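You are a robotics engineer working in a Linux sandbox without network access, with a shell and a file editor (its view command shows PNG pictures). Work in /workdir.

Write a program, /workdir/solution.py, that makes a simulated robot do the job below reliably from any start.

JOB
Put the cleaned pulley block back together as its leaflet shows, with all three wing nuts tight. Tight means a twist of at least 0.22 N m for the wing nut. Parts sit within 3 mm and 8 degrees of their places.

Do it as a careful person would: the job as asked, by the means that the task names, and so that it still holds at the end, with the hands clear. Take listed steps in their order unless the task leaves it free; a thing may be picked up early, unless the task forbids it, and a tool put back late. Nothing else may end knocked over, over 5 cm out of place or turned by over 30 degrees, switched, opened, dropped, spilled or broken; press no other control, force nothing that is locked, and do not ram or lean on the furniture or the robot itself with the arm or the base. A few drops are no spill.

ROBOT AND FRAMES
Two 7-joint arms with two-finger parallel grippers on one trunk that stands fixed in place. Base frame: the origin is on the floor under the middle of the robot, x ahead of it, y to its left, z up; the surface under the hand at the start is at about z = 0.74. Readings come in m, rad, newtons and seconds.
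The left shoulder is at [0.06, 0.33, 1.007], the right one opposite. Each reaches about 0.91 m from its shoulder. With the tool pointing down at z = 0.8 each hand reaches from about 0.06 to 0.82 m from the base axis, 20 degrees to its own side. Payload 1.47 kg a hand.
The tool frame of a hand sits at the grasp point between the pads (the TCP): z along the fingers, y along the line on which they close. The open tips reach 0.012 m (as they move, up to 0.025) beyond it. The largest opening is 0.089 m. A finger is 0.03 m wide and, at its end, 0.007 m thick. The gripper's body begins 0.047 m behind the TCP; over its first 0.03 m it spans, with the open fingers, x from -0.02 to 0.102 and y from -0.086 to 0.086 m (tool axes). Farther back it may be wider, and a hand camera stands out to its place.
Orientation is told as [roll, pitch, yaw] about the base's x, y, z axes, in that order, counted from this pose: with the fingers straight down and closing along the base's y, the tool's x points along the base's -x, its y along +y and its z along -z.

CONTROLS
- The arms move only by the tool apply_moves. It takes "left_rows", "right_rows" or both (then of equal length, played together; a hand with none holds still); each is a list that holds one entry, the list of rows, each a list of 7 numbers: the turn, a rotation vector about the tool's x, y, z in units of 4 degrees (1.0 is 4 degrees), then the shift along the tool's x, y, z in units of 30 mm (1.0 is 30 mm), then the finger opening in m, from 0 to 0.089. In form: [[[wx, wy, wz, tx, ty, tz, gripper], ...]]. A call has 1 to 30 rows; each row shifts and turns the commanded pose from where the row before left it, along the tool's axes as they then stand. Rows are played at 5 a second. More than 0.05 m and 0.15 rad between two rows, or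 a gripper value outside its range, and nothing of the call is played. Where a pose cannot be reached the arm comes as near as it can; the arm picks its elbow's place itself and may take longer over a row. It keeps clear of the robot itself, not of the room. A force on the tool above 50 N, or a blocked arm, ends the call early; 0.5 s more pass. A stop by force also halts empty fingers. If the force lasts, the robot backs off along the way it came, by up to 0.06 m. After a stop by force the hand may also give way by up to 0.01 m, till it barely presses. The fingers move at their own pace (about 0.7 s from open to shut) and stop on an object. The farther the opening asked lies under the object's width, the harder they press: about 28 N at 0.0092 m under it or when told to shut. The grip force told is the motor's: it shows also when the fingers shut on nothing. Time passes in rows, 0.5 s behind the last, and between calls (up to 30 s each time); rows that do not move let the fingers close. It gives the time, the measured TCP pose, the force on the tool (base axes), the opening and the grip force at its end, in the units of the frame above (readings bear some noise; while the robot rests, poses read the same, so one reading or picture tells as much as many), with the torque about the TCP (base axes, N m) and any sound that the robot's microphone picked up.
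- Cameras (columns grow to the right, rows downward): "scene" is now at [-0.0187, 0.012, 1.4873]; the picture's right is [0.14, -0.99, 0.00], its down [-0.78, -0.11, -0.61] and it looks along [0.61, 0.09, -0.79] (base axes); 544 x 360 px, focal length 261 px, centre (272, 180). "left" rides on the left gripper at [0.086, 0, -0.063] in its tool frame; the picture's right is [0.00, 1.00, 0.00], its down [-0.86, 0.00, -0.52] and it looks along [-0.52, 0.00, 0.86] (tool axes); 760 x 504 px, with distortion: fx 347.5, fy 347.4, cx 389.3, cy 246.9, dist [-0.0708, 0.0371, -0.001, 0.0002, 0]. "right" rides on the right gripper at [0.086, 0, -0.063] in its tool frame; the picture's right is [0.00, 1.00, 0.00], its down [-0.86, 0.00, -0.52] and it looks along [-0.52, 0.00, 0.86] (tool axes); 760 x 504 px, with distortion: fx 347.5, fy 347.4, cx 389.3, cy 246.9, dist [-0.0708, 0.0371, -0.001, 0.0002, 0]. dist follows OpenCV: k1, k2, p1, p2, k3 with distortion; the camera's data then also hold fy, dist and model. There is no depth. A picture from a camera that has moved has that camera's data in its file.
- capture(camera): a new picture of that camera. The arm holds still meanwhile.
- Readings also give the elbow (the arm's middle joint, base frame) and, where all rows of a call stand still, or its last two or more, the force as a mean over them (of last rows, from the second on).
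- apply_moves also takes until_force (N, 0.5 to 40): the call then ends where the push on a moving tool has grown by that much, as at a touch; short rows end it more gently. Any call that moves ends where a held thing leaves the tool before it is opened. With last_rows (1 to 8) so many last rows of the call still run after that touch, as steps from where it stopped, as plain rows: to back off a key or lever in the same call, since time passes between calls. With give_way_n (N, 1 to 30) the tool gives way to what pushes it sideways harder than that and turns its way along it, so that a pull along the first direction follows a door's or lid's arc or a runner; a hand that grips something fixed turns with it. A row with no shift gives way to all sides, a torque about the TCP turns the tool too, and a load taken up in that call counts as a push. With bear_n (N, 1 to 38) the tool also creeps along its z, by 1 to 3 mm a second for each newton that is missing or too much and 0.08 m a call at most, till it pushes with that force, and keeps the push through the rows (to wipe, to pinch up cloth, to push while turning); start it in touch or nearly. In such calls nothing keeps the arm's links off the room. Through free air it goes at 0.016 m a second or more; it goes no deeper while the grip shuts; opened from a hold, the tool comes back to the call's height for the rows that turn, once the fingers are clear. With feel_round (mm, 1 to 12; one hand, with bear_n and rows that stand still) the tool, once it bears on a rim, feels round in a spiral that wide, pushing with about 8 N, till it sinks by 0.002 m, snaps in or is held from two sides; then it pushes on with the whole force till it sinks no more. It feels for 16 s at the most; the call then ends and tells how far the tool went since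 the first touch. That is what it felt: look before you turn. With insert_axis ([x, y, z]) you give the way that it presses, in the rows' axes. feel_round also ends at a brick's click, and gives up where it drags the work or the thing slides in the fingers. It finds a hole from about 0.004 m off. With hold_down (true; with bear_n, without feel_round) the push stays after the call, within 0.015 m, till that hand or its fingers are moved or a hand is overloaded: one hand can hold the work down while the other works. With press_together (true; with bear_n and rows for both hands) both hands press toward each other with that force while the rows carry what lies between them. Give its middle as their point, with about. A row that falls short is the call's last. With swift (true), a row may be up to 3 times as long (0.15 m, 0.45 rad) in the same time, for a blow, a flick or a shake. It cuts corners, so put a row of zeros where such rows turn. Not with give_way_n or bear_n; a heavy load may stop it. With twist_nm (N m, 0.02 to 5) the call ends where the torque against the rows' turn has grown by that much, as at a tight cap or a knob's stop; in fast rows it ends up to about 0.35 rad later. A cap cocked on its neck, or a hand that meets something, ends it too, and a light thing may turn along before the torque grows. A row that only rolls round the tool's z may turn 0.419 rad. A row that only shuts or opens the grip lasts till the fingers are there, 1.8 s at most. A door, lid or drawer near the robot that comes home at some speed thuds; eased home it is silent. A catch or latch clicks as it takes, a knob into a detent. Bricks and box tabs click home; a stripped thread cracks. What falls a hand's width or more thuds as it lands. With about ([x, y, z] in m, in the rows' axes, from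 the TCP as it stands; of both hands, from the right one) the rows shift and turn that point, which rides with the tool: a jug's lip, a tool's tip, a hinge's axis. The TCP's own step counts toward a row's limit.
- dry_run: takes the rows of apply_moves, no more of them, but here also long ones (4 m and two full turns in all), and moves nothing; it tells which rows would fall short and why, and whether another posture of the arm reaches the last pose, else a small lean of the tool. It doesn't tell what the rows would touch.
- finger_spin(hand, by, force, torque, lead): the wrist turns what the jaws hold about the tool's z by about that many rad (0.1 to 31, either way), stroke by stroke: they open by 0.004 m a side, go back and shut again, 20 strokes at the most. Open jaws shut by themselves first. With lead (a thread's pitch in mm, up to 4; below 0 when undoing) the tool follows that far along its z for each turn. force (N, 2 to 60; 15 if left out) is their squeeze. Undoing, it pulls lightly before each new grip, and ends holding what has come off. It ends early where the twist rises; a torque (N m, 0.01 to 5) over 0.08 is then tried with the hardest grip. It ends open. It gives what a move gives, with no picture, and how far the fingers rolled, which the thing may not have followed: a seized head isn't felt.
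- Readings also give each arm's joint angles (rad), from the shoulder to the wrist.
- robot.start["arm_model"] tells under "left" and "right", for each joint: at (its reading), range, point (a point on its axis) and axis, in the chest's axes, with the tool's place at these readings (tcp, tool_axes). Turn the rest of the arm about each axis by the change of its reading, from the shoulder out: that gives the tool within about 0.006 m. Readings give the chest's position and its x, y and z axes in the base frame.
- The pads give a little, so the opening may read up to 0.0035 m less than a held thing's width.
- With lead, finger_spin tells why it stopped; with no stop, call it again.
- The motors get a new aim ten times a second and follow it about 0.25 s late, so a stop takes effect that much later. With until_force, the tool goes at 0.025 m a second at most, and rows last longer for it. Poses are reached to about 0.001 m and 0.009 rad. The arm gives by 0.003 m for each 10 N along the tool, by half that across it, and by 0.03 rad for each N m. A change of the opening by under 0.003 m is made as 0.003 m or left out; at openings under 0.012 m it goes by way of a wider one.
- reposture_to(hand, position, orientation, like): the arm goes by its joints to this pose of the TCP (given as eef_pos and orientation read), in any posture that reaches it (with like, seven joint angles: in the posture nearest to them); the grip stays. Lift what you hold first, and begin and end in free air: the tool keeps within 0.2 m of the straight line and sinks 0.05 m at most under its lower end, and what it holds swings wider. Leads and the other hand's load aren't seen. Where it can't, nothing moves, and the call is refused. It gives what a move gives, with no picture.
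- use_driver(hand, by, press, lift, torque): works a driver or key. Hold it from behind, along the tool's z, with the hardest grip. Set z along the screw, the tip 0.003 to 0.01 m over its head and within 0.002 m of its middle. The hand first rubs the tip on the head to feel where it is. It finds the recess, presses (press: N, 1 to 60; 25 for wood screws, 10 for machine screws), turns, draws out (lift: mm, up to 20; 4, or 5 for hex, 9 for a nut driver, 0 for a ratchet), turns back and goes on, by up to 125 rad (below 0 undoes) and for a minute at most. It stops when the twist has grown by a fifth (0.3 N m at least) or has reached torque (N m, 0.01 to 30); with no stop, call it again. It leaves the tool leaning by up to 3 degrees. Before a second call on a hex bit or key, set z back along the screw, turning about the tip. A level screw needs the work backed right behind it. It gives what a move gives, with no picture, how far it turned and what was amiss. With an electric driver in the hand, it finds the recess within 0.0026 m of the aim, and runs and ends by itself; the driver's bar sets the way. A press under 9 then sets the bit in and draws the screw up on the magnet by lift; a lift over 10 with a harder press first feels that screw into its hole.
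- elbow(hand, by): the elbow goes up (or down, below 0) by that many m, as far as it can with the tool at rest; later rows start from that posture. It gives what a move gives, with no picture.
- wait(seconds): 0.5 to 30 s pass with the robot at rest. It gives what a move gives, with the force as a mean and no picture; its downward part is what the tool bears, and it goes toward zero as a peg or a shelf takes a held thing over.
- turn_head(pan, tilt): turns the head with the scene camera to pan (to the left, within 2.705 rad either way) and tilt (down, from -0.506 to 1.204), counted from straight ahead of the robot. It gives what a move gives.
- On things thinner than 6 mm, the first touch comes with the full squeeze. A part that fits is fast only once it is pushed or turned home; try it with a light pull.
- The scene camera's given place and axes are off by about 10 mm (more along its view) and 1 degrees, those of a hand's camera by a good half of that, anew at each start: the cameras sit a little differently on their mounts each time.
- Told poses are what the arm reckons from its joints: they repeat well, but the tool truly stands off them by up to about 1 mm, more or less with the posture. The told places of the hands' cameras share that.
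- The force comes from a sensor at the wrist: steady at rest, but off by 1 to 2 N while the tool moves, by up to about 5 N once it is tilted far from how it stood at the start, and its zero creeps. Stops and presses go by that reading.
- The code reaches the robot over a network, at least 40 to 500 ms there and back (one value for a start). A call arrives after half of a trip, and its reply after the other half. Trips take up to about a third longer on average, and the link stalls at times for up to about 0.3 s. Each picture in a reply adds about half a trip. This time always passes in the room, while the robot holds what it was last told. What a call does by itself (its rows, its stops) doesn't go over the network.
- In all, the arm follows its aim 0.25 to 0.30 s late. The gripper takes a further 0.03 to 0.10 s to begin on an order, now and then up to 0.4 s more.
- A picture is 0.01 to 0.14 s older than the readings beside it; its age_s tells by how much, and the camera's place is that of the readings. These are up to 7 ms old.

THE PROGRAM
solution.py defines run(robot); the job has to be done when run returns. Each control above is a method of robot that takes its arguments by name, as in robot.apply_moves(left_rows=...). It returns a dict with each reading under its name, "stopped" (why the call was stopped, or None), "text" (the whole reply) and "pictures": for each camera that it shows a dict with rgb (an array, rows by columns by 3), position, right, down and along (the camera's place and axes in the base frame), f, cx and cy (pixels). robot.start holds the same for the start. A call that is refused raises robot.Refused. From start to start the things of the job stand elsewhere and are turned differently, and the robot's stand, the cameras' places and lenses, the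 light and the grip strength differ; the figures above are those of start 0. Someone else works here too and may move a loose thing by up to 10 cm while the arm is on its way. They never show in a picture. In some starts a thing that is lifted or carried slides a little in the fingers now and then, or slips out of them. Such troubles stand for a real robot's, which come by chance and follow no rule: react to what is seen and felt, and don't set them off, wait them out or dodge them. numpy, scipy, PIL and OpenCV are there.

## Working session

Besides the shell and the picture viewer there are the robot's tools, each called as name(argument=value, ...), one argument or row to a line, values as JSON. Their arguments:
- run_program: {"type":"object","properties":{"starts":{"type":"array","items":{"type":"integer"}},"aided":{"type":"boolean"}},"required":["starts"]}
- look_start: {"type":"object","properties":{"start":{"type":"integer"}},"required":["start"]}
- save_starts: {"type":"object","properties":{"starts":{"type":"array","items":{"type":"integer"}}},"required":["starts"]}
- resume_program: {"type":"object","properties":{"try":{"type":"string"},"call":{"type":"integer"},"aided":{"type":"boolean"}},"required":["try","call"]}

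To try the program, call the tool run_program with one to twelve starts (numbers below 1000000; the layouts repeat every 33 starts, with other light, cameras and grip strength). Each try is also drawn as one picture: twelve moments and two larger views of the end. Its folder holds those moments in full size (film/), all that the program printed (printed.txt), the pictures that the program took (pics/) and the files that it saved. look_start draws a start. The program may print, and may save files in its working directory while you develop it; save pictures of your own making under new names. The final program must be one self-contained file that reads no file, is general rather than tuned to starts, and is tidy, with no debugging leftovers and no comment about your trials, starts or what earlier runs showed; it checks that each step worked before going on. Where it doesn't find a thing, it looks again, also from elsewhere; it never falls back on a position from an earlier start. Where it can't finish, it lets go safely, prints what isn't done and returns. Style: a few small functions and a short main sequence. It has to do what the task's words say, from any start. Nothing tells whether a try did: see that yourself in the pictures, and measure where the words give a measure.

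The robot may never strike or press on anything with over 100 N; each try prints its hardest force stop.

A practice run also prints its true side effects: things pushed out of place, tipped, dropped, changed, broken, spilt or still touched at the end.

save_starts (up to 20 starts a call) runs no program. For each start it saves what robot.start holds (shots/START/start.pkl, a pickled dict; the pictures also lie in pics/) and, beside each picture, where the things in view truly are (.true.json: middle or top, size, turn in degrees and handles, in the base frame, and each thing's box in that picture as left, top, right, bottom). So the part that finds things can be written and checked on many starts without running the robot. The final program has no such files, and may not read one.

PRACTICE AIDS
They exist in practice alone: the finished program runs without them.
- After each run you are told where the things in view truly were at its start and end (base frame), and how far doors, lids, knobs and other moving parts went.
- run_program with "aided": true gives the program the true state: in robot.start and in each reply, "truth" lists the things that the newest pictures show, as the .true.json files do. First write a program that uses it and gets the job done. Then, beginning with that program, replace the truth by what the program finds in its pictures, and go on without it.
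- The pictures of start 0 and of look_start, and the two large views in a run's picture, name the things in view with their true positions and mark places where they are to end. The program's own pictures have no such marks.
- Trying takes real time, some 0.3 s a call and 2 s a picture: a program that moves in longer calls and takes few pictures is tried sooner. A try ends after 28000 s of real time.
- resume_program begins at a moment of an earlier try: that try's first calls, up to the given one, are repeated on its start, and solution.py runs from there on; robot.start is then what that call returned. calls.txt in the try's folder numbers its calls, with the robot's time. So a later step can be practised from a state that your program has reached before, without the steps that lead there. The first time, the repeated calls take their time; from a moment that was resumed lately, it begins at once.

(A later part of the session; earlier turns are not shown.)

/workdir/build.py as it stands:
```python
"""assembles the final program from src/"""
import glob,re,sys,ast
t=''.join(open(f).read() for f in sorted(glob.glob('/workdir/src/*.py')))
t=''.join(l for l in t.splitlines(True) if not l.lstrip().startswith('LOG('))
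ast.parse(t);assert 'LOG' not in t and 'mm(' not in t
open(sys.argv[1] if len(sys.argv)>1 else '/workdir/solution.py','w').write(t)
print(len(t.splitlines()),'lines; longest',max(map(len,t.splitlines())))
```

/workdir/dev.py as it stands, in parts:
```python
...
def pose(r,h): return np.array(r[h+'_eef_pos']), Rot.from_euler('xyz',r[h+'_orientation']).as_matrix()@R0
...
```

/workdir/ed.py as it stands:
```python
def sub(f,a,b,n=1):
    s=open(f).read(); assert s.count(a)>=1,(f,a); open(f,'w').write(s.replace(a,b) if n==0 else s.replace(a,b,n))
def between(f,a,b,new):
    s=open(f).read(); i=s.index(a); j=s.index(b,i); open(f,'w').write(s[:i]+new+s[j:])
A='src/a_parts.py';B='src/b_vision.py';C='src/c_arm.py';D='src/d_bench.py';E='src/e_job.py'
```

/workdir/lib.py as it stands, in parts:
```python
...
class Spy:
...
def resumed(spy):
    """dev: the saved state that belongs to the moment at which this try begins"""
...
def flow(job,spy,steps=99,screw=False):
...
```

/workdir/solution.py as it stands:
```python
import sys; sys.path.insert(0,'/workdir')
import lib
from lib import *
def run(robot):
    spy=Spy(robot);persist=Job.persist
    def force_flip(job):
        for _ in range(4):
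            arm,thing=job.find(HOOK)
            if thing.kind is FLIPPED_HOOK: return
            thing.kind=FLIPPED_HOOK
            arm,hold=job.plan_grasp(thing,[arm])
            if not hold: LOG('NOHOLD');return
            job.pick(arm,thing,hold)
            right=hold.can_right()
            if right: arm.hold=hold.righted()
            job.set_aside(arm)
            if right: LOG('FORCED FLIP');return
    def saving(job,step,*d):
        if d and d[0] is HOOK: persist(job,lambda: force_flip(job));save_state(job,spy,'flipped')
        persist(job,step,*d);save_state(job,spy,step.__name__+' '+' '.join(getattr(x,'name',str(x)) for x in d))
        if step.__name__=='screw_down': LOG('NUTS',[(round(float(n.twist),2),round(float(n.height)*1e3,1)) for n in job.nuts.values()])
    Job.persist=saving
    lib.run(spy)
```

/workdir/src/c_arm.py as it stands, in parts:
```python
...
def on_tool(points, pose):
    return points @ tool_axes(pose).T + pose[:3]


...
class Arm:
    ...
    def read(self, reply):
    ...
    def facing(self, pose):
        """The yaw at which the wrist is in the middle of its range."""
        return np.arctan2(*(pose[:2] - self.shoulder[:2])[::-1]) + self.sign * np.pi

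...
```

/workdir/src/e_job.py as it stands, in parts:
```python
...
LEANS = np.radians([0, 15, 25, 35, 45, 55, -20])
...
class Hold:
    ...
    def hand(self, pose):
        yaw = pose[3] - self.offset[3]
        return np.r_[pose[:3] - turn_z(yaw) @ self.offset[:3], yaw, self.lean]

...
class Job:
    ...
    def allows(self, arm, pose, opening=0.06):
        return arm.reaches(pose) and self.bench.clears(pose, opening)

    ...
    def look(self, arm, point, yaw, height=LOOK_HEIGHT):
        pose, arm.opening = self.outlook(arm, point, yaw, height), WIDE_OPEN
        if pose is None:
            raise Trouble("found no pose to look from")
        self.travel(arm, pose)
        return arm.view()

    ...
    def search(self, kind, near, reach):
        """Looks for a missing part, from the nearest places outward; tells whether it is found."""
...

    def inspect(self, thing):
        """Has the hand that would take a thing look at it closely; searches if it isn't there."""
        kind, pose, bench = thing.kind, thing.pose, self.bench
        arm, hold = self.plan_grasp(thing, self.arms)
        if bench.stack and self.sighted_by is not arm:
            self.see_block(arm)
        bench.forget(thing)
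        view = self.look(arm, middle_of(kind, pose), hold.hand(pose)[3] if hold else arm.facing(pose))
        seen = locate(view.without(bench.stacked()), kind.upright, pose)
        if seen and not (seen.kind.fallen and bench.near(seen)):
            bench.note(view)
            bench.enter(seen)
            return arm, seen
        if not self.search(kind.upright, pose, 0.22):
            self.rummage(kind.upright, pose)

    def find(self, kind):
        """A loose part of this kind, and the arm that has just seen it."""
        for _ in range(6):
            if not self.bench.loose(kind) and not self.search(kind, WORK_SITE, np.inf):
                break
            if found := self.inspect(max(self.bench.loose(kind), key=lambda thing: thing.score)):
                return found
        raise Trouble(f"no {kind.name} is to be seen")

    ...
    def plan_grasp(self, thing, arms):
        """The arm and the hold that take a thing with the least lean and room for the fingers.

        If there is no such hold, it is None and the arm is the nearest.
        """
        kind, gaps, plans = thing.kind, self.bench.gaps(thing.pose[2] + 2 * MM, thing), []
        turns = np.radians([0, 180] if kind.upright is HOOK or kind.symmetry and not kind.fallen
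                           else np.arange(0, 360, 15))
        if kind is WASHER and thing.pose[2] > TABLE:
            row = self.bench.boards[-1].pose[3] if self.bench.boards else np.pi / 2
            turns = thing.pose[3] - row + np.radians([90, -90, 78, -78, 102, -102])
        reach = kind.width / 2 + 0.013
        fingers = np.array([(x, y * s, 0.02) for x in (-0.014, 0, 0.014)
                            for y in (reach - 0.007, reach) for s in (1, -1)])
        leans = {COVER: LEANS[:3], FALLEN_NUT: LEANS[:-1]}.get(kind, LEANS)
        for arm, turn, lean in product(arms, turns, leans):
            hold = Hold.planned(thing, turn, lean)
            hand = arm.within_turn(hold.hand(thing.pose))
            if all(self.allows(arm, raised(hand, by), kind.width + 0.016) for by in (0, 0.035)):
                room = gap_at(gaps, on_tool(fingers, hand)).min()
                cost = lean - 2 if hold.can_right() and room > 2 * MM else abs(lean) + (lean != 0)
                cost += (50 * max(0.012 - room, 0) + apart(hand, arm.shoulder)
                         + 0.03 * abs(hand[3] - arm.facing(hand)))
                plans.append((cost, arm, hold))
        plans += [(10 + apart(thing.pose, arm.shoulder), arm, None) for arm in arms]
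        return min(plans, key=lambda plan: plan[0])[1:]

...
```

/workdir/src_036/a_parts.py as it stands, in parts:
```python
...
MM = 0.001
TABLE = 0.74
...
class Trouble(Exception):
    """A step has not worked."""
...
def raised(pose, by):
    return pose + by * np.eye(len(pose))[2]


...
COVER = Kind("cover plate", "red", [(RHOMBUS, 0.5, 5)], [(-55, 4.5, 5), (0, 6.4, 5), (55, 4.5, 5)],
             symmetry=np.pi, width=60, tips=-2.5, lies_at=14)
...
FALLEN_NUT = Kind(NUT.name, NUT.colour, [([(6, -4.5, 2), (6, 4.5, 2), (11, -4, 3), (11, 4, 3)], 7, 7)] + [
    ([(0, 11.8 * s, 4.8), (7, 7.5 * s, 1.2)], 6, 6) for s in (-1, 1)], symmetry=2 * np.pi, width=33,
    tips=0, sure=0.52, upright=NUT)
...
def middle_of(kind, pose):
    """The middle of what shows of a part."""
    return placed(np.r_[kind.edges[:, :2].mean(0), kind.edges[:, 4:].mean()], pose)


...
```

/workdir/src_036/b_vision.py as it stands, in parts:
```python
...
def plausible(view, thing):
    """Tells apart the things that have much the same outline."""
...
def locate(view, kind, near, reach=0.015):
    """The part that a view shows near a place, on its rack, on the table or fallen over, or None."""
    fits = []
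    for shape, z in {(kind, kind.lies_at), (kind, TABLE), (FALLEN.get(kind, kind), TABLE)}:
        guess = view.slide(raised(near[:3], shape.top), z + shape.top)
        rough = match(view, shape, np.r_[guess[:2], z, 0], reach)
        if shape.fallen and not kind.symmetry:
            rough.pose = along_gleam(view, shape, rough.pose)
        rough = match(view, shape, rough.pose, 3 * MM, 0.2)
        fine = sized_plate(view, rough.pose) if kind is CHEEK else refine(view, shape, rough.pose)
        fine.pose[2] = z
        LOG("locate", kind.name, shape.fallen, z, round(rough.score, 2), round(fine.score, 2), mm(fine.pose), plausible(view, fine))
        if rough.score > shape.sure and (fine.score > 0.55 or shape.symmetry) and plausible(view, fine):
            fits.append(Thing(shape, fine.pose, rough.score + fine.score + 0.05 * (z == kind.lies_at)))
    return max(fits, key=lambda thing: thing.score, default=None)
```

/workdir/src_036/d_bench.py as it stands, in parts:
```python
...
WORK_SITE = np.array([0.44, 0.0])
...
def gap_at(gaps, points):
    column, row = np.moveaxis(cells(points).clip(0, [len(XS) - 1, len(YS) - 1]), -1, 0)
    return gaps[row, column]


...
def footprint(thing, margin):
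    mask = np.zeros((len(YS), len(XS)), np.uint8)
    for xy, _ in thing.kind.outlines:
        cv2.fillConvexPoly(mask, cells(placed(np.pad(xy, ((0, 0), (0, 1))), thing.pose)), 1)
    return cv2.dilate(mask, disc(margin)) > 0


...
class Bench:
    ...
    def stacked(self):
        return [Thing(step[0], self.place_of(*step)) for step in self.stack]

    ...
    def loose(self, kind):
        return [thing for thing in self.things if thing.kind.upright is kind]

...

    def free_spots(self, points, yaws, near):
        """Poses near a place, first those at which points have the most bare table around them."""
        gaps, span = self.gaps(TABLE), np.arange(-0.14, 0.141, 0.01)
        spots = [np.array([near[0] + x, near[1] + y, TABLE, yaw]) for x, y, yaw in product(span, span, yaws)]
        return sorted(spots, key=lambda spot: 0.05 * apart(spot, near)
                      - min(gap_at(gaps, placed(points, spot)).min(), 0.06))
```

```bash
cd /workdir && for s in 236 237 239 241 242 243 246 247; do echo == $s; ./lg 037_start$s | grep -e TROU -e 'hover hook' -e 'put down hook' -e FORCED -e NOHOLD -e 'on hook' -e gauge -e NUTS -e 'search hook' -e drag | grep -v locate | sed 's/  */ /g' | cut -c1-140 | awk '!/NUTS/{print} /NUTS/{l=$0} END{print l}'; done
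```

```text
== 236
[98] gauge 0.016 [-0.44 0.13 0.13 -0.17 0.11] 0.0
[141] hover hook True left -20.0 0.0 0.49 [-1.96 0. 0. 2.15]
[146] put down hook True [559.87 191.5 739.2 167.81]
[149] FORCED FLIP
[153] search hook [559.87 191.5 740. ] [ 572.48 262.16 740. -103.51] 1
[157] hover hook True left -20.0 0.0 0.54 [0. 1.96 0. 0. ]
[163] put down hook True [500.43 384.5 739.08 170.89]
[173] search hook [500.43 384.5 740. ] [515. 452.03 740. -97.37] 1
[180] hover hook False left 0.0 0.0 0.76 [ 0. -1.96 0. 0. ]
[195] on hook 0.97 2.3359948113808153
[198] gauge 0.0239 [ 0.34 -0.39 0.2 0.04 -0.11] -2.3359948113808153
[205] on hook 0.97 0.48531693643710005
[265] gauge 0.016 [ 0.41 -0.36 -0.26 -0.08 -0. ] 0.0
[648] NUTS [(0.36, 0.0), (0.46, 0.0), (0.39, 0.0)]
== 237
[107] gauge 0.0156 [-0.18 -0.36 0.07 0.14 0.11] 0.0
[150] hover hook True left 0.0 180.0 0.71 [1.96 0. 0. 0. ]
[154] put down hook True [390.46 269.81 740. -96.41]
[161] hover hook True left -20.0 0.0 0.39 [-1.96 -3.93 0. 0. ]
[167] put down hook True [470.25 191.31 739.11 171.82]
[170] FORCED FLIP
[174] search hook [470.25 191.31 740. ] [476.74 261.21 740. -96.78] 1
[181] hover hook True left -20.0 0.0 0.65 [ 0. -1.96 0. 0. ]
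[187] put down hook True [469.71 263.29 739.41 170.6 ]
[195] search hook [469.71 263.29 740. ] [ 486.97 334.06 740. -100.45] 1
[199] hover hook False left 0.0 0.0 0.76 [ 0. -1.96 0. -2.15]
[214] on hook 0.96 0.28970993861729777
[262] gauge 0.016 [ 0.37 -0.23 -0.63 -0.01 -0.06] 0.0
[606] NUTS [(0.33, 0.0), (0.53, 0.0), (0.36, 0.0)]
== 239
[104] gauge 0.0155 [ 0.43 0.18 -0.06 -0.09 -0.11] 0.0
[147] hover hook True left -20.0 0.0 0.48 [-1.96 1.96 0. 2.15]
[152] put down hook True [440.19 339.57 739.06 171.4 ]
[155] FORCED FLIP
[160] search hook [440.19 339.57 740. ] [444.2 411.48 740. -97.51] 1
[167] hover hook True left -20.0 0.0 0.62 [ 0. 0. 0. -2.15]
[173] put down hook True [440.74 340.36 738.4 172.74]
[181] search hook [440.74 340.36 740. ] [ 451.7 408.54 740. -102.89] 1
[188] hover hook False left 0.0 0.0 0.75 [ 0. -1.96 0. -2.15]
[201] on hook 0.96 0.55129187718717
[262] gauge 0.0155 [ 0.38 -0.15 -0.26 -0.15 -0.11] 0.0
[621] NUTS [(0.33, 0.0), (0.55, 0.0), (0.4, 0.0)]
== 241
[113] gauge 0.016 [-0.37 0.29 -0.05 0.24 -0.11] 0.0
[158] hover hook True left -20.0 0.0 0.44 [ 0. -1.96 0. -2.15]
[164] put down hook True [429.65 236.96 738.25 165.9 ]
[167] FORCED FLIP
[172] search hook [429.65 236.96 740. ] [ 443.3 305.46 740. -105.1 ] 1
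[176] hover hook True left -20.0 0.0 0.61 [ 0. 1.96 0. -2.15]
[182] put down hook True [430.61 279.87 738.82 172.8 ]
[190] search hook [430.61 279.87 740. ] [434.02 347.87 740. -99.3 ] 1
[197] hover hook False left 0.0 0.0 0.76 [0. 0. 0. 0.]
[208] on hook 0.96 0.13939641290036694
[262] gauge 0.016 [ 0.12 -0. 0.07 0.11 -0.23] 0.0
[377] TROUBLE the wing nut has been moved
[623] NUTS [(0.35, 0.0), (0.49, 0.0), (0.34, 0.0)]
== 242
[106] gauge 0.0157 [ 0.68 0.01 0.43 -0.19 0. ] 0.0
[117] TROUBLE the left arm has not got where it was sent
[163] hover hook True left 0.0 180.0 0.75 [0. 0. 0. 0.]
[167] put down hook True [399.64 289.73 739.8 -96.85]
[177] hover hook True left -20.0 0.0 0.39 [0. 1.96 0. 2.15]
[183] put down hook True [520.14 270.09 739.14 173.19]
[186] FORCED FLIP
[190] search hook [520.14 270.09 740. ] [528.87 336.84 740. -90.04] 1
[194] hover hook True left -20.0 0.0 0.61 [ 0. -1.96 0. 0. ]
[200] put down hook True [470.55 279.97 737.35 173.02]
[210] search hook [470.55 279.97 740. ] [ 485.19 339.75 740. -102.64] 1
[214] hover hook False left 0.0 0.0 0.76 [0. 0. 0. 0.]
[227] on hook 0.97 -0.12928276146967746
[276] gauge 0.0161 [-0.62 0.11 -0.17 0.01 0.06] 0.0
[326] TROUBLE the right arm has not got where it was sent
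[338] TROUBLE the right arm has not got where it was sent
[344] TROUBLE the right arm has not got where it was sent
[350] drag [105. 0.] [-0.6 0.8 4.21 0.22 0. ] [-0.1 0.4 0.9]
[351] dragged None [-18.1 71. 4.31 0.1 0.11] [ 0.1 -2.3 6.2]
[382] TROUBLE no cover plate is to be seen
[406] TROUBLE no cover plate is to be seen
[430] TROUBLE no cover plate is to be seen
[454] TROUBLE no cover plate is to be seen
[478] TROUBLE no cover plate is to be seen
[505] TROUBLE no cover plate is to be seen
[529] TROUBLE no cover plate is to be seen
[553] TROUBLE no cover plate is to be seen
[577] TROUBLE no cover plate is to be seen

== 243
[109] gauge 0.0156 [ 0.07 0.63 0.96 0.04 -0. ] 0.0
[154] hover hook True left -20.0 0.0 0.41 [ 0. -1.96 0. -2.15]
[160] put down hook True [519.61 199.87 739.14 173.01]
[163] FORCED FLIP
[167] search hook [519.61 199.87 740. ] [524.55 272.85 740. -93.88] 1
[174] hover hook True left -20.0 0.0 0.62 [0. 0. 0. 0.]
[180] put down hook True [520.41 194.46 738.57 172.16]
[187] search hook [520.41 194.46 740. ] [528.4 263.52 740. -97.84] 1
[191] hover hook False left 0.0 180.0 0.97 [0. 0. 0. 0.]
[203] on hook 0.97 0.35695245687246846
[252] gauge 0.016 [-0.19 -0.02 -0.75 0.19 0.11] 0.0
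[602] NUTS [(0.34, 0.0), (0.5, 0.0), (0.33, 0.0)]
== 246
[98] gauge 0.0156 [-0.36 -0.18 0.14 -0.05 0.23] 0.0
[141] hover hook True left -20.0 0.0 0.48 [ 0. -1.96 0. 0. ]
[147] put down hook True [469.64 240.49 739.06 167.57]
[150] FORCED FLIP
[154] search hook [469.64 240.49 740. ] [474.24 309.12 740. -94.86] 1
[158] hover hook True left -20.0 0.0 0.66 [ 0. -1.96 0. 0. ]
[164] put down hook True [469.95 280.57 739.41 172.91]
[174] search hook [469.95 280.57 740. ] [478.89 348.25 740. -94.48] 1
[178] hover hook False left 0.0 0.0 0.79 [0. 0. 0. 0.]
[191] on hook 0.97 0.21664925243219352
[245] gauge 0.016 [ 0.2 -0.29 -0.52 0.12 -0.17] 0.0
[253] TROUBLE the bush has been moved
[654] NUTS [(0.37, 0.0), (0.34, 0.0), (0.43, 0.0)]
== 247
[107] gauge 0.0156 [-0.26 0.14 0.7 -0.03 -0.23] 0.0
[149] hover hook True left -20.0 0.0 0.44 [-1.96 0. 0. 2.15]
[154] put down hook True [430.32 359.03 739.32 172.92]
[157] FORCED FLIP
[162] search hook [430.32 359.03 740. ] [430.36 426.59 740. -92.15] 1
[169] hover hook True left -20.0 0.0 0.58 [-1.96 -1.96 0. 2.15]
[175] put down hook True [509.75 330.16 739.14 172.9 ]
[182] search hook [509.75 330.16 740. ] [526.31 398.73 740. -98.69] 1
[189] hover hook False left 0.0 0.0 0.76 [-1.96 0. 0. 2.15]
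[201] on hook 0.96 0.3218471315734847
[253] gauge 0.0156 [-0.03 -0.15 -0.8 -0.14 -0.11] 0.0
[601] NUTS [(0.32, 0.0), (0.55, 0.0), (0.38, 0.0)]
```

View /workdir/runs/037_start242/film.png

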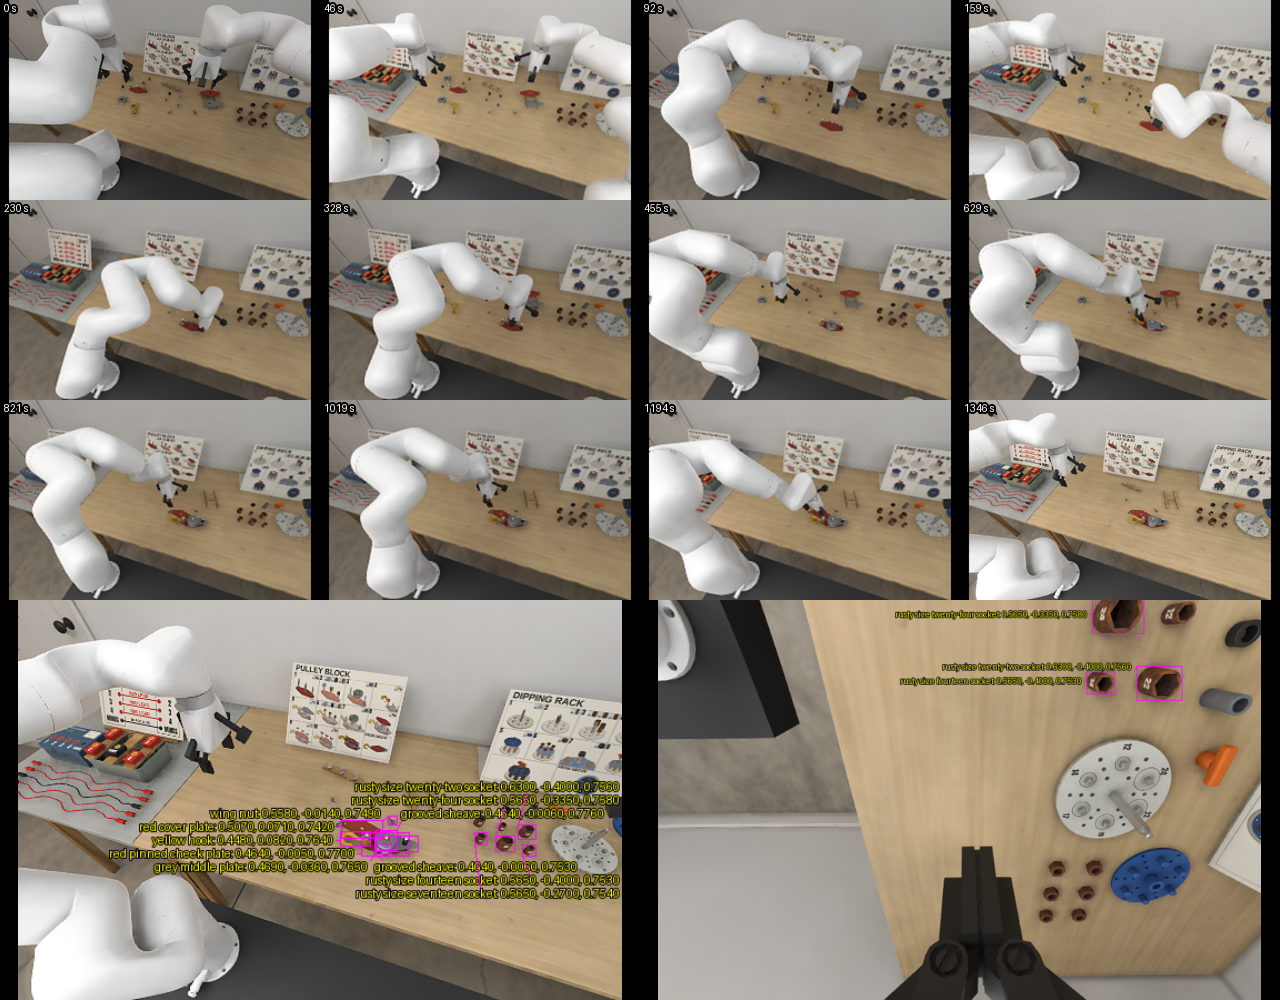

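```bash
cd /workdir && ./rng 037_start242 316 384 nothing | cut -c1-200 | sed 's/ q \[[^]]*\]//' ; ./rng 037_start242 112 118 | cut -c1-220
```

```text
[316]  l 4  [0.4409, -0.0032, 0.8598] [-0.1, 0.0, 89.9] F [0.5, 0.1, 0.1] w 0.0297 0.1 t 707.8 
[316] STATE fit sheave 0 27 t 707.8
[317]  l 22  [0.4179, 0.4402, 1.0191] [0.0, 0.0, 90.0] F [0.6, 0.1, -0.2] w 0.0297 0.1 t 712.9 
[318]  r 17  [0.4404, -0.0636, 0.8616] [-0.1, 19.8, -90.2] F [-0.5, 0.6, 0.4] w 0.0878 0.0 t 717.0 
[319] block right [-0.13  0.07  0.    0.5 ] 0.82 0.69 0.69
[320]  r 14  [0.712, -0.1421, 0.8619] [0.2, 20.3, -105.3] F [-0.7, 0.7, 0.4] w 0.0878 0.0 t 720.7 
[321] locate cover plate False 0.74 0.8 0.24 [725.71 -81.49 740.   -72.66] True
[321] locate cover plate False 0.754 0.98 0.9 [725.78 -81.45 754.   -75.56] True
[322]  r 14  [0.7246, -0.0821, 0.8023] [0.1, 0.0, -75.8] F [0.1, 0.5, 0.6] w 0.0721 0.1 t 724.9 
[323] hover cover plate False right 0.0 0.0 0.98 [0. 0. 0. 0.]
[324]  r 7 {'until_force': 6} [0.7244, -0.0821, 0.772] [0.0, 0.0, -75.8] F [0.2, 0.3, 0.5] w 0.0721 0.0 t 727.2 
[325]  r 2  [0.7245, -0.0822, 0.7723] [0.1, 0.0, -75.4] F [0.2, 0.2, 0.5] w 0.0595 28.0 t 728.9 
[325] gripped 0.0595 [-0.63 -0.16 -0.35  0.16  0.  ]
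[326]  r 20  [0.4413, -0.0041, 0.8304] [0.0, 0.1, -89.8] F [0.0, 0.6, 0.6] w 0.0213 2.9 t 733.0 STOP18 the held thing left the tool; the commanded
[326] TROUBLE the right arm has not got where it was sent
[327]  r 2  [0.4413, -0.0043, 0.8303] [0.0, 0.1, -89.7] F [-0.1, 0.3, 0.6] w 0.0287 0.1 t 734.5 
[328]  r 5  [0.4412, -0.0042, 0.8606] [0.1, 0.2, -89.7] F [0.2, 0.1, 0.4] w 0.0287 0.0 t 736.2 
[329]  r 10  [0.4412, -0.0632, 0.862] [0.0, 20.2, -90.0] F [-0.3, 1.0, 0.3] w 0.0875 0.0 t 738.9 
[330] block right [-0.14 -0.12  0.   -0.62] 0.81 0.75 0.77
[330] on cover plate 0.09 [ -1.72   0.     0.   -10.74]
[331]  r 9  [0.4413, -0.0633, 0.861] [0.0, 20.2, -90.0] F [-0.7, 0.7, 0.6] w 0.0875 0.1 t 741.7 
[332] locate cover plate False 0.74 0.18 0.37 [472.23  -7.51 740.   -60.71] True
[332] locate cover plate False 0.754 0.19 0.31 [464.86  -4.34 754.   -56.97] True
[333]  r 14  [0.3966, -0.0429, 0.8614] [0.2, 20.1, -139.4] F [-0.5, 0.5, 0.7] w 0.0875 0.1 t 745.5 
[334] locate cover plate False 0.74 0.85 0.84 [504.98  -0.72 740.    83.96] True
[334] locate cover plate False 0.754 0.62 0.28 [498.67  -0.49 754.    83.77] True
[334] search cover plate [441.98  -3.58 740.  ] [504.98  -0.72 740.    83.96] 1
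[335]  r 13  [0.4982, -0.0604, 0.8613] [0.0, 19.9, -96.0] F [-0.6, 0.5, 0.6] w 0.0875 0.0 t 750.6 
[336] locate cover plate False 0.74 0.96 0.93 [504.83  -0.55 740.    83.89] True
[336] locate cover plate False 0.754 0.72 0.27 [502.69   0.1  754.    84.  ] True
[337]  r 10  [0.5036, -0.0005, 0.799] [-0.7, -0.3, -95.8] F [-5.4, -3.6, 15.9] w 0.0745 7.2 t 754.0 
[338]  r 4  [0.5047, 0.0004, 0.7867] [0.7, 0.5, -96.4] F [-0.2, 2.4, 5.3] w 0.0738 1.7 t 755.5 
[338] TROUBLE the right arm has not got where it was sent
[339]  r 5  [0.5044, -0.0016, 0.8578] [0.0, 0.4, -96.4] F [0.3, 0.4, 0.6] w 0.0721 0.1 t 757.2 
[340]  r 4  [0.5044, -0.0016, 0.8574] [0.0, 0.4, -96.4] F [0.1, 0.4, 0.5] w 0.0721 0.1 t 758.7 
[341]  r 14  [0.4983, -0.0604, 0.8603] [0.1, 19.6, -96.2] F [-0.6, 0.9, 0.7] w 0.0878 0.1 t 762.4 
[342] locate cover plate False 0.74 0.97 0.89 [512.17  -0.11 740.    83.19] True
[342] locate cover plate False 0.754 0.74 0.22 [509.65   0.73 754.    83.64] True
[343]  r 10  [0.5111, -0.0003, 0.7989] [-1.2, -0.2, -96.7] F [-5.3, -3.1, 16.8] w 0.0749 7.3 t 765.8 
[344]  r 4  [0.5098, 0.0022, 0.7876] [0.5, 0.2, -97.0] F [-2.3, 2.8, 7.5] w 0.0752 4.5 t 767.3 
[344] TROUBLE the right arm has not got where it was sent
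[345]  r 5  [0.5112, -0.0014, 0.855] [0.7, 0.1, -97.0] F [0.0, 0.3, 0.1] w 0.0721 0.3 t 769.0 
[346]  r 4  [0.5096, 0.0017, 0.8599] [0.0, 0.4, -97.0] F [0.1, 0.3, 0.4] w 0.0721 0.2 t 770.4 
[347]  r 14  [0.5045, -0.0597, 0.8618] [0.0, 19.9, -96.8] F [-0.5, 0.6, 0.5] w 0.0878 0.1 t 774.2 
[348] locate cover plate False 0.74 0.97 0.89 [524.09   1.28 740.    82.7 ] True
[348] locate cover plate False 0.754 0.71 0.17 [523.22   1.92 754.    79.8 ] True
[349]  r 19  [0.5231, -0.0001, 0.8451] [0.0, 0.0, -164.8] F [0.2, 0.7, 0.5] w 0.0 22.8 t 779.5 
[350]  r 21 {'until_force': 4} [0.5227, 0.0002, 0.7692] [0.0, 0.0, -164.8] F [-0.1, 0.4, 0.9] w 0.0 22.9 t 784.5 STOP21  changed by as much as
[350] drag [105.   0.] [-0.6   0.8   4.21  0.22  0.  ] [-0.1  0.4  0.9]
[351]  r 30 {'bear_n': 5} [0.5052, 0.0704, 0.7693] [0.1, 0.1, -164.9] F [0.1, -2.3, 6.2] w 0.0 22.0 t 791.2 
[351] dragged None [-18.1   71.     4.31   0.1    0.11] [ 0.1 -2.3  6.2]
[352]  r 6  [0.5039, 0.072, 0.858] [0.0, 0.1, -164.8] F [-0.3, 0.5, 0.7] w 0.0 22.9 t 793.1 
[353]  r 4  [0.5039, 0.072, 0.8578] [0.0, 0.1, -164.8] F [-0.3, 0.3, 0.6] w 0.0 22.9 t 794.6 
[354]  r 24  [0.418, -0.4407, 1.0189] [-0.2, 0.0, -90.1] F [0.1, 0.3, 0.5] w 0.0 22.9 t 800.1 
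[355]  l 17  [0.4409, 0.0559, 0.8602] [0.0, 20.0, 89.7] F [0.2, 0.4, 0.0] w 0.0886 0.0 t 804.2 
[356] block left [23.5  -1.12  0.   10.77] 0.69 0.67 0.64
[357]  l 9  [0.4145, 0.0463, 0.8609] [0.1, 20.0, 100.3] F [-0.1, 0.5, 0.4] w 0.0886 0.1 t 807.7 
[358] block left [-0.02 -0.16  0.    0.21] 0.9 0.85 0.82
[359]  l 18  [0.4455, 0.0705, 0.8613] [-0.1, 20.1, 179.9] F [-0.1, 1.0, 0.1] w 0.0886 0.0 t 812.2 
[360] locate cover plate False 0.74 0.91 0.9 [507.57  70.47 740.    86.92] False
[360] locate cover plate False 0.754 0.68 0.21 [507.77  70.69 754.    84.08] False
[361]  l 11  [0.4532, 0.1006, 0.8611] [0.0, 20.1, 149.7] F [0.1, 0.8, 0.4] w 0.0886 0.0 t 815.6 
[362] locate cover plate False 0.74 0.88 0.92 [507.85  70.83 740.    86.86] True
[362] locate cover plate False 0.754 0.66 0.2 [507.72  70.05 754.    84.03] True
[362] search cover plate [505.9  71.  740. ] [507.85  70.83 740.    86.86] 1
[363]  l 16  [0.5105, 0.1299, 0.8616] [-0.2, 20.1, 87.1] F [0.1, 0.4, 0.2] w 0.0886 0.1 t 821.2 
[364] locate cover plate False 0.74 0.91 0.89 [507.91  70.75 740.    86.87] False
[364] locate cover plate False 0.754 0.68 0.19 [507.29  70.07 754.    83.88] False
[365]  l 16  [0.455, 0.1008, 0.8605] [-0.1, 20.1, 150.1] F [0.0, 0.6, 0.1] w 0.0886 0.0 t 825.5 
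[366] locate cover plate False 0.74 0.88 0.92 [507.87  70.69 740.    86.83] True
[366] locate cover plate False 0.754 0.66 0.2 [507.47  69.92 754.    83.99] True
[366] search cover plate [507.85  70.83 740.  ] [507.87  70.69 740.    86.83] 1
[367]  l 16  [0.5101, 0.1296, 0.8606] [-0.1, 19.9, 86.9] F [0.2, 0.2, 0.1] w 0.0886 0.0 t 831.0 
[368] locate cover plate False 0.74 0.92 0.9 [507.81  70.61 740.    86.85] False
[368] locate cover plate False 0.754 0.68 0.2 [507.37  69.84 754.    83.94] False
[369]  l 16  [0.4552, 0.1007, 0.8612] [-0.1, 20.0, 149.6] F [0.2, 1.1, 0.5] w 0.0886 0.0 t 835.3 
[370] locate cover plate False 0.74 0.88 0.92 [507.86  70.87 740.    86.88] True
[370] locate cover plate False 0.754 0.66 0.19 [508.06  71.07 754.    84.03] True
[370] search cover plate [507.87  70.69 740.  ] [507.86  70.87 740.    86.88] 1
[371]  l 16  [0.5101, 0.13, 0.8608] [0.3, 20.1, 87.1] F [0.3, 0.2, 0.1] w 0.0886 0.1 t 840.9 
[372] locate cover plate False 0.74 0.92 0.89 [507.66  70.74 740.    86.82] False
[372] locate cover plate False 0.754 0.67 0.2 [507.21  69.94 754.    83.98] False
[373]  l 16  [0.4554, 0.1006, 0.8612] [-0.2, 20.1, 149.6] F [0.1, 1.0, 0.4] w 0.0886 0.0 t 845.2 
[374] locate cover plate False 0.74 0.88 0.9 [507.74  70.85 740.    86.9 ] True
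[374] locate cover plate False 0.754 0.66 0.2 [507.58  70.01 754.    84.09] True
[374] search cover plate [507.86  70.87 740.  ] [507.74  70.85 740.    86.9 ] 1
[375]  l 16  [0.5099, 0.1301, 0.8609] [-0.1, 20.1, 87.0] F [0.4, 0.5, -0.3] w 0.0886 0.1 t 850.8 
[376] locate cover plate False 0.74 0.92 0.88 [507.97  70.79 740.    86.87] False
[376] locate cover plate False 0.754 0.67 0.21 [507.44  70.17 754.    84.03] False
[377]  l 16  [0.4552, 0.1006, 0.861] [0.1, 20.1, 150.1] F [0.3, 0.9, 0.0] w 0.0886 0.1 t 855.1 
[378] locate cover plate False 0.74 0.88 0.89 [507.82  70.58 740.    86.84] True
[378] locate cover plate False 0.754 0.66 0.21 [507.7   69.79 754.    84.17] True
[378] search cover plate [507.74  70.85 740.  ] [507.82  70.58 740.    86.84] 1
[379]  l 16  [0.5099, 0.1294, 0.8611] [0.1, 20.1, 86.8] F [0.3, 0.5, 0.1] w 0.0886 0.1 t 860.7 
[380] locate cover plate False 0.74 0.92 0.89 [507.73  70.8  740.    86.83] False
[380] locate cover plate False 0.754 0.68 0.2 [507.24  70.09 754.    84.13] False
[381]  l 16  [0.4552, 0.1009, 0.8612] [0.0, 19.9, 149.8] F [0.5, 0.9, 0.3] w 0.0886 0.1 t 865.0 
[382] locate cover plate False 0.74 0.88 0.92 [507.88  70.78 740.    86.87] True
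[382] locate cover plate False 0.754 0.66 0.21 [508.14  71.01 754.    84.01] True
[382] search cover plate [507.82  70.58 740.  ] [507.88  70.78 740.    86.87] 1
[382] TROUBLE no cover plate is to be seen
[383]  l 16  [0.5098, 0.1301, 0.861] [0.3, 20.2, 87.0] F [0.5, 0.4, 0.1] w 0.0886 0.0 t 870.7 
[384] locate cover plate False 0.74 0.91 0.89 [507.78  70.82 740.    86.85] False
[384] locate cover plate False 0.754 0.68 0.2 [507.2   70.22 754.    84.25] False

[113]  l 10  [0.7542, 0.3735, 0.796] [-0.1, 0.0, -179.9] F [0.2, 0.2, 0.4] w 0.0308 0.1 q [0.25, 1.11, -0.63, 0.97, 0.6, 1.22, -0.3] t 255.3 
[114] hover bush False left 0.0 180.0 0.97 [-0.6  0.   0.   0. ]
[115]  l 7 {'until_force': 6} [0.7546, 0.374, 0.7671] [-0.1, 0.0, -179.9] F [-0.2, 0.3, 0.3] w 0.0308 0.0 q [0.24, 1.15, -0.61, 0.98, 0.61, 1.17, -0.3] t 257.6 
[116]  l 2  [0.7545, 0.3739, 0.767] [-0.1, 0.0, -179.9] F [-0.1, 0.0, 0.5] w 0.0189 28.2 q [0.24, 1.15, -0.61, 0.98, 0.61, 1.17, -0.3] t 258.9 
[116] gripped 0.0189 [0.62 0.02 0.12 0.09 0.  ]
[117]  l 27  [0.7347, 0.3513, 0.8007] [0.1, 0.0, 174.3] F [-0.1, 0.0, 0.0] w 0.0 22.5 q [0.35, 1.01, -0.66, 1.15, 0.6, 1.16, -0.41] t 260.8 STOP7 the held thing left the tool; the commanded p
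[117] TROUBLE the left arm has not got where it was sent
[118]  l 2  [0.735, 0.3514, 0.8009] [0.1, 0.0, 174.3] F [-0.1, 0.1, 0.2] w 0.008 0.0 q [0.35, 1.01, -0.66, 1.15, 0.6, 1.16, -0.41] t 262.1 
```

```bash
cd /workdir && python - <<'EOF'
from ed import *
sub(B,'''        if rough.score > shape.sure and (fine.score > 0.55 or shape.symmetry) and plausible(view, fine):
''','''        matches = rough.score > shape.sure and (fine.score > 0.55 or shape.symmetry)
        if matches and (kind is COVER or plausible(view, fine)):
''')
sub(D,'''    def free_spots(self''','''    def high_ground(self):
        """The cells on and next to what stands high on the block."""
        high = [thing for thing in self.stacked() if thing.pose[2] + thing.kind.top > TABLE + 0.025]
        return sum((footprint(thing, 8 * MM) for thing in high), np.zeros(self.bare.shape)) > 0

    def free_spots(self''')
sub(E,'''        leans = {COVER: LEANS[:3], FALLEN_NUT: LEANS[:-1]}.get(kind, LEANS)
''','''        leans = {COVER: LEANS[:3], FALLEN_NUT: LEANS[:-1]}.get(kind, LEANS)
        barred = self.bench.high_ground() & (thing.pose[2] == TABLE)
''')
sub(E,'''            if all(self.allows(arm, raised(hand, by), kind.width + 0.016) for by in (0, 0.035)):
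                room = gap_at(gaps, on_tool(fingers, hand)).min()
''','''            if gap_at(barred, on_tool(fingers, hand)).any():
                continue
            if all(self.allows(arm, raised(hand, by), kind.width + 0.016) for by in (0, 0.035)):
                room = gap_at(gaps, on_tool(fingers, hand)).min()
''')
sub(E,'''    def inspect(self, thing):''','''    def inspect(self, thing, turn):''')
sub(E,'''        view = self.look(arm, middle_of(kind, pose), hold.hand(pose)[3] if hold else arm.facing(pose))
''','''        yaw = hold.hand(pose)[3] if hold else arm.facing(pose)
        view = self.look(arm, middle_of(kind, pose), yaw + turn)
''')
between(E,'''        for _ in range(6):
            if not self.bench.loose(kind) and''','''        raise Trouble(f"no {kind.name} is to be seen")''','''        for turn in np.radians([0, 0, 45, -45, 90, -90]):
            if not self.bench.loose(kind) and not self.search(kind, WORK_SITE, np.inf):
                break
            likeliest = max(self.bench.loose(kind), key=lambda thing: thing.score)
            if found := self.inspect(likeliest, turn):
                return found
''')
EOF
cat > dev_res.py <<'EOF'
import sys; sys.path.insert(0,'/workdir')
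import lib
from lib import *
def run(robot):
    spy=Spy(robot);job=resumed(spy)
    for a in job.arms: a.read(robot.start)
    flow(job,spy,2)
EOF
cp dev_res.py solution.py
```

```text
(no output)
```

resume_program(
  try="037_start242",
  call=316,
)

```text
start 242: the program ran to its end; ended at 915 s after 87 calls; force stops 0; side effects: none; picture: runs/038_start242/film.png
truly, at the start (base frame, m): red pinned cheek plate middle [0.621, 0.411, 0.77], turned -85.0 degrees; grooved sheave middle [0.707, 0.537, 0.748], turned 68.0 degrees; brass bush middle [0.754, 0.374, 0.749], turned -109.0 degrees; tall black spacer middle [0.616, 0.533, 0.749], turned 105.0 degrees; short silver collar middle [0.649, 0.106, 0.746], turned 60.0 degrees; grooved sheave middle [0.497, 0.476, 0.748], turned -66.0 degrees; brass bush middle [0.697, 0.401, 0.749], turned -155.0 degrees; tall black spacer middle [0.649, 0.184, 0.749], turned -98.0 degrees; short silver collar middle [0.569, 0.105, 0.746], turned -63.0 degrees; yellow hook middle [0.461, 0.371, 0.748], turned -155.0 degrees; grey middle plate middle [0.641, -0.117, 0.756], turned -76.0 degrees; red cover plate middle [0.725, -0.082, 0.756], turned -76.0 degrees; wide washer middle [0.739, 0.244, 0.756], turned -107.0 degrees; wide washer middle [0.723, 0.191, 0.756], turned -107.0 degrees; wide washer middle [0.707, 0.138, 0.756], turned -107.0 degrees; wing nut middle [0.542, -0.01, 0.749], turned -123.0 degrees
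truly, at the end (base frame, m): red pinned cheek plate middle [0.441, -0.004, 0.77], turned 90.0 degrees; grooved sheave middle [0.441, -0.005, 0.753], turned -38.0 degrees; grooved sheave middle [0.441, -0.005, 0.776], turned -172.0 degrees; brass bush middle [0.441, -0.004, 0.776], turned 108.0 degrees; yellow hook middle [0.442, 0.084, 0.764], turned -90.0 degrees; grey middle plate middle [0.441, -0.036, 0.765], turned -90.0 degrees; red cover plate middle [0.441, -0.004, 0.788], turned -90.0 degrees; wide washer middle [0.723, 0.191, 0.756], turned -107.0 degrees; wide washer middle [0.442, 0.051, 0.792], turned -169.0 degrees; wing nut middle [0.549, -0.011, 0.749], turned -126.0 degrees; wing nut middle [0.498, 0.142, 0.749], turned 146.0 degrees; rusty size fourteen socket middle [0.565, -0.4, 0.753], turned -90.0 degrees; rusty size twenty-four socket middle [0.565, -0.335, 0.758], turned -90.0 degrees; rusty size twenty-two socket middle [0.63, -0.4, 0.756], turned -90.0 degrees; rusty size seventeen socket middle [0.565, -0.27, 0.754], turned -90.0 degrees; white rack base middle [0.62, -0.55, 0.792], turned -90.0 degrees
done 14
```

```bash
cd /workdir && ./lg 038 | grep -v locate | sed 's/  */ /g' | cut -c1-150
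```

```text
[316] resumed /workdir/runs/037_start242/log.txt 316
[319] block right [-0.26 0.17 0. 0.5 ] 0.84 0.71 0.73
[323] hover cover plate False right 0.0 0.0 0.98 [0. 0. 0. 0.]
[325] gripped 0.0595 [-0.31 -0.04 -0.01 -0.06 0.11]
[326] TROUBLE the right arm has not got where it was sent
[330] block right [ 0.16 -0.17 0. -0.21] 0.81 0.82 0.85
[330] on cover plate 0.2 [-1.72 0. 0. 17.19]
[334] search cover plate [441.85 -3.48 740. ] None 0
[336] search cover plate [480. 40. 740.] None 0
[338] search cover plate [ 480. -120. 740.] None 0
[342] search cover plate [320. 40. 740.] None 0
[348] search cover plate [ 320. -120. 740.] None 0
[351] search cover plate [640. 40. 740.] None 0
[356] search cover plate [480. 200. 740.] None 0
[359] rummage cover plate [441.85 -3.48 740. ] (np.int64(2460), array([482., 10., 750.]))
[361] rummage cover plate [482. 10. 750.] (np.int64(3832), array([476., -10., 750.]))
[363] rummage cover plate [476. -10. 750.] (np.int64(3664), array([478., 0., 750.]))
[365] drag [60. 0.] [ 0.86 -0.15 4.46 0.23 -0.11] [0.2 0.5 0.5]
[366] dragged None [37.96 64.85 4.16 -0.4 -0. ] [-1.7 -1.6 6.3]
[372] block left [ 0.41 -0.31 0. -0.5 ] 0.77 0.74 0.7
[376] search cover plate [519.96 86.85 740. ] [539.08 64.04 740. 87.5 ] 1
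[380] hover cover plate False left 0.0 0.0 0.98 [0. 0. 0. 0.]
[382] gripped 0.0595 [ 1.05 0.07 -0.3 -0.05 0. ]
[385] seat cover plate 4.5 True [-0.58 -0.09 0.8 -0.09 -0.11] [ 0.4 0.3 -1.7]
[389] block left [ 0.13 -0.37 0. 0.23] 0.94 0.93 0.92
[389] on cover plate 0.97 [0. 0. 0. 0.]
[389] STATE cover plate t 886.0
[393] hover washer False left 0.0 197.10765596694 1.0 [0. 0. 0. 0.]
[395] gripped 0.022 [-0.12 0.38 -0.86 0.29 -0.11]
[398] seat washer 4.5 False [ 0. 0.26 4.2 -0.2 0. ] [-0.3 0.3 2.3]
[402] block left [-0.15 0.19 0. 0. ] 0.95 1.0 0.85
[402] on washer 0.69 [1.8 0. 0. 0. ]
[402] STATE washer t 910.4
```

```bash
cd /workdir && python build.py /tmp/final.py && awk 'length>100{print FILENAME":"FNR": "length}' src/*.py | wc -l; grep -n '.\{101,\}' src/*.py | grep -v 'LOG(' | cut -c1-170; python -m pyflakes /tmp/final.py 2>&1 | head
```

```text
1392 lines; longest 111
38
src/a_parts.py:140:FALLEN_NUT = Kind(NUT.name, NUT.colour, [([(6, -4.5, 2), (6, 4.5, 2), (11, -4, 3), (11, 4, 3)], 7, 7)] + [
src/b_vision.py:31:        self.layers["clear"] = np.pad(np.ones(np.array(picture["rgb"].shape[:2]) - 6, np.float32), 3)
src/b_vision.py:88:    layer, clear = view.sample(level_grid(pose[0] + span, pose[1] + span, top), kind.colour, "clear")
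src/b_vision.py:101:        fits.append(Thing(kind, np.r_[pose[:2] + (np.array(at) - steps) * cell, pose[2], yaw], score))
src/b_vision.py:198:    """The part that a view shows near a place, on its rack, on the table or fallen over, or None."""
src/b_vision.py:211:            fits.append(Thing(shape, fine.pose, rough.score + fine.score + 0.05 * (z == kind.lies_at)))
src/c_arm.py:172:        self.play(np.linspace(self.pose, goal, int(abs(yaw - self.pose[3]) / step) + 2)[1:], **options)
src/d_bench.py:117:        washers = [thing.pose for thing in self.things if thing.kind is WASHER and self.on_rack(thing)]
src/d_bench.py:128:        """The view with all masked that was on the table before or is known (and of this colour)."""
src/d_bench.py:133:        """The largest patch of a part's colour near a place that nothing known explains, or None."""
src/d_bench.py:136:        shows = (clear > 0.99) & (layer > 0.7) & (np.linalg.norm(GRID[..., :2] - near[:2], axis=2) < 0.12)
src/d_bench.py:172:        tips = [(x, side * (opening / 2 + 0.01), 0.025) for x in (-0.014, 0.014) for side in (1, 0, -1)]
src/d_bench.py:199:        spots = [np.array([near[0] + x, near[1] + y, TABLE, yaw]) for x, y, yaw in product(span, span, yaws)]
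src/e_job.py:42:        """The hold at a lean; the steeper that is, the farther behind the tips the part has to be."""
src/e_job.py:54:        return self.kind.fallen and leans_enough and abs(wrap(self.offset[3], self.kind.symmetry)) < 0.1
src/e_job.py:59:        lean, depth = (FLIPPING_LEAN, 0.077) if upright is HOOK else (RIGHTING_LEAN, 0.7 * upright.top)
src/e_job.py:116:        """Takes the held part to goal just above the loose parts, and higher only over the block."""
src/e_job.py:121:        heights = np.where(gap_at(gaps, way) < reach, low + self.bench.headroom() - CARRY_HEIGHT, low)
src/e_job.py:130:        """A pose from which a point of the table is seen as nearly from above as can be, or None."""
src/e_job.py:166:            arm = min(self.arms, key=lambda arm: apart(spot, arm.shoulder) + 0.3 * apart(spot, arm.pose))
src/e_job.py:341:        hand_room = [-0.11, 0, 0] if flipped else turn_z(-hold.offset[3]) @ [0.1 * np.sin(hold.lean), 0, 0]
src/e_job.py:342:        points = np.vstack([np.pad(hold.kind.edges[::4, :2], ((0, 0), (0, 1))), np.outer([0.5, 1], hand_room)])
src/e_job.py:393:        """Picks up a part; one that is hemmed in, has fallen over or lies far off is first set right."""
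src/e_job.py:399:            elif kind is not CHEEK and not self.bench.on_rack(thing) and (not hold or self.misses > 1):
src/e_job.py:413:        """Puts down what a hand still holds, notes where a part was lost, and draws the hands up."""
src/e_job.py:420:                self.bench.things.append(Thing(arm.hold.kind, np.r_[pose[:2], TABLE, pose[3]], JUST_HANDLED))
src/e_job.py:450:        slack, lowest = {SHEAVE: 16 * MM, NUT: 9 * MM}.get(kind, 4 * MM - min(kind.tips, 0)), -2.5 * MM
src/e_job.py:483:        """Shuts the jaws where a part should be on its pin and turns it; tells whether it is there."""
src/e_job.py:562:        """Turns a nut on in small steps, pressing the block to the table; returns the last twist."""
src/e_job.py:591:            if nut.twist >= SEATED_TORQUE or arm.twist(facing - np.pi / 2, 0.6 * MM, twist_nm=SEATED_TORQUE):
src/e_job.py:604:            arm.play(np.linspace(arm.pose, np.r_[raised(seat, nut.height), wings + np.pi, 0], 9)[1:])
python3.13: No module named pyflakes
```

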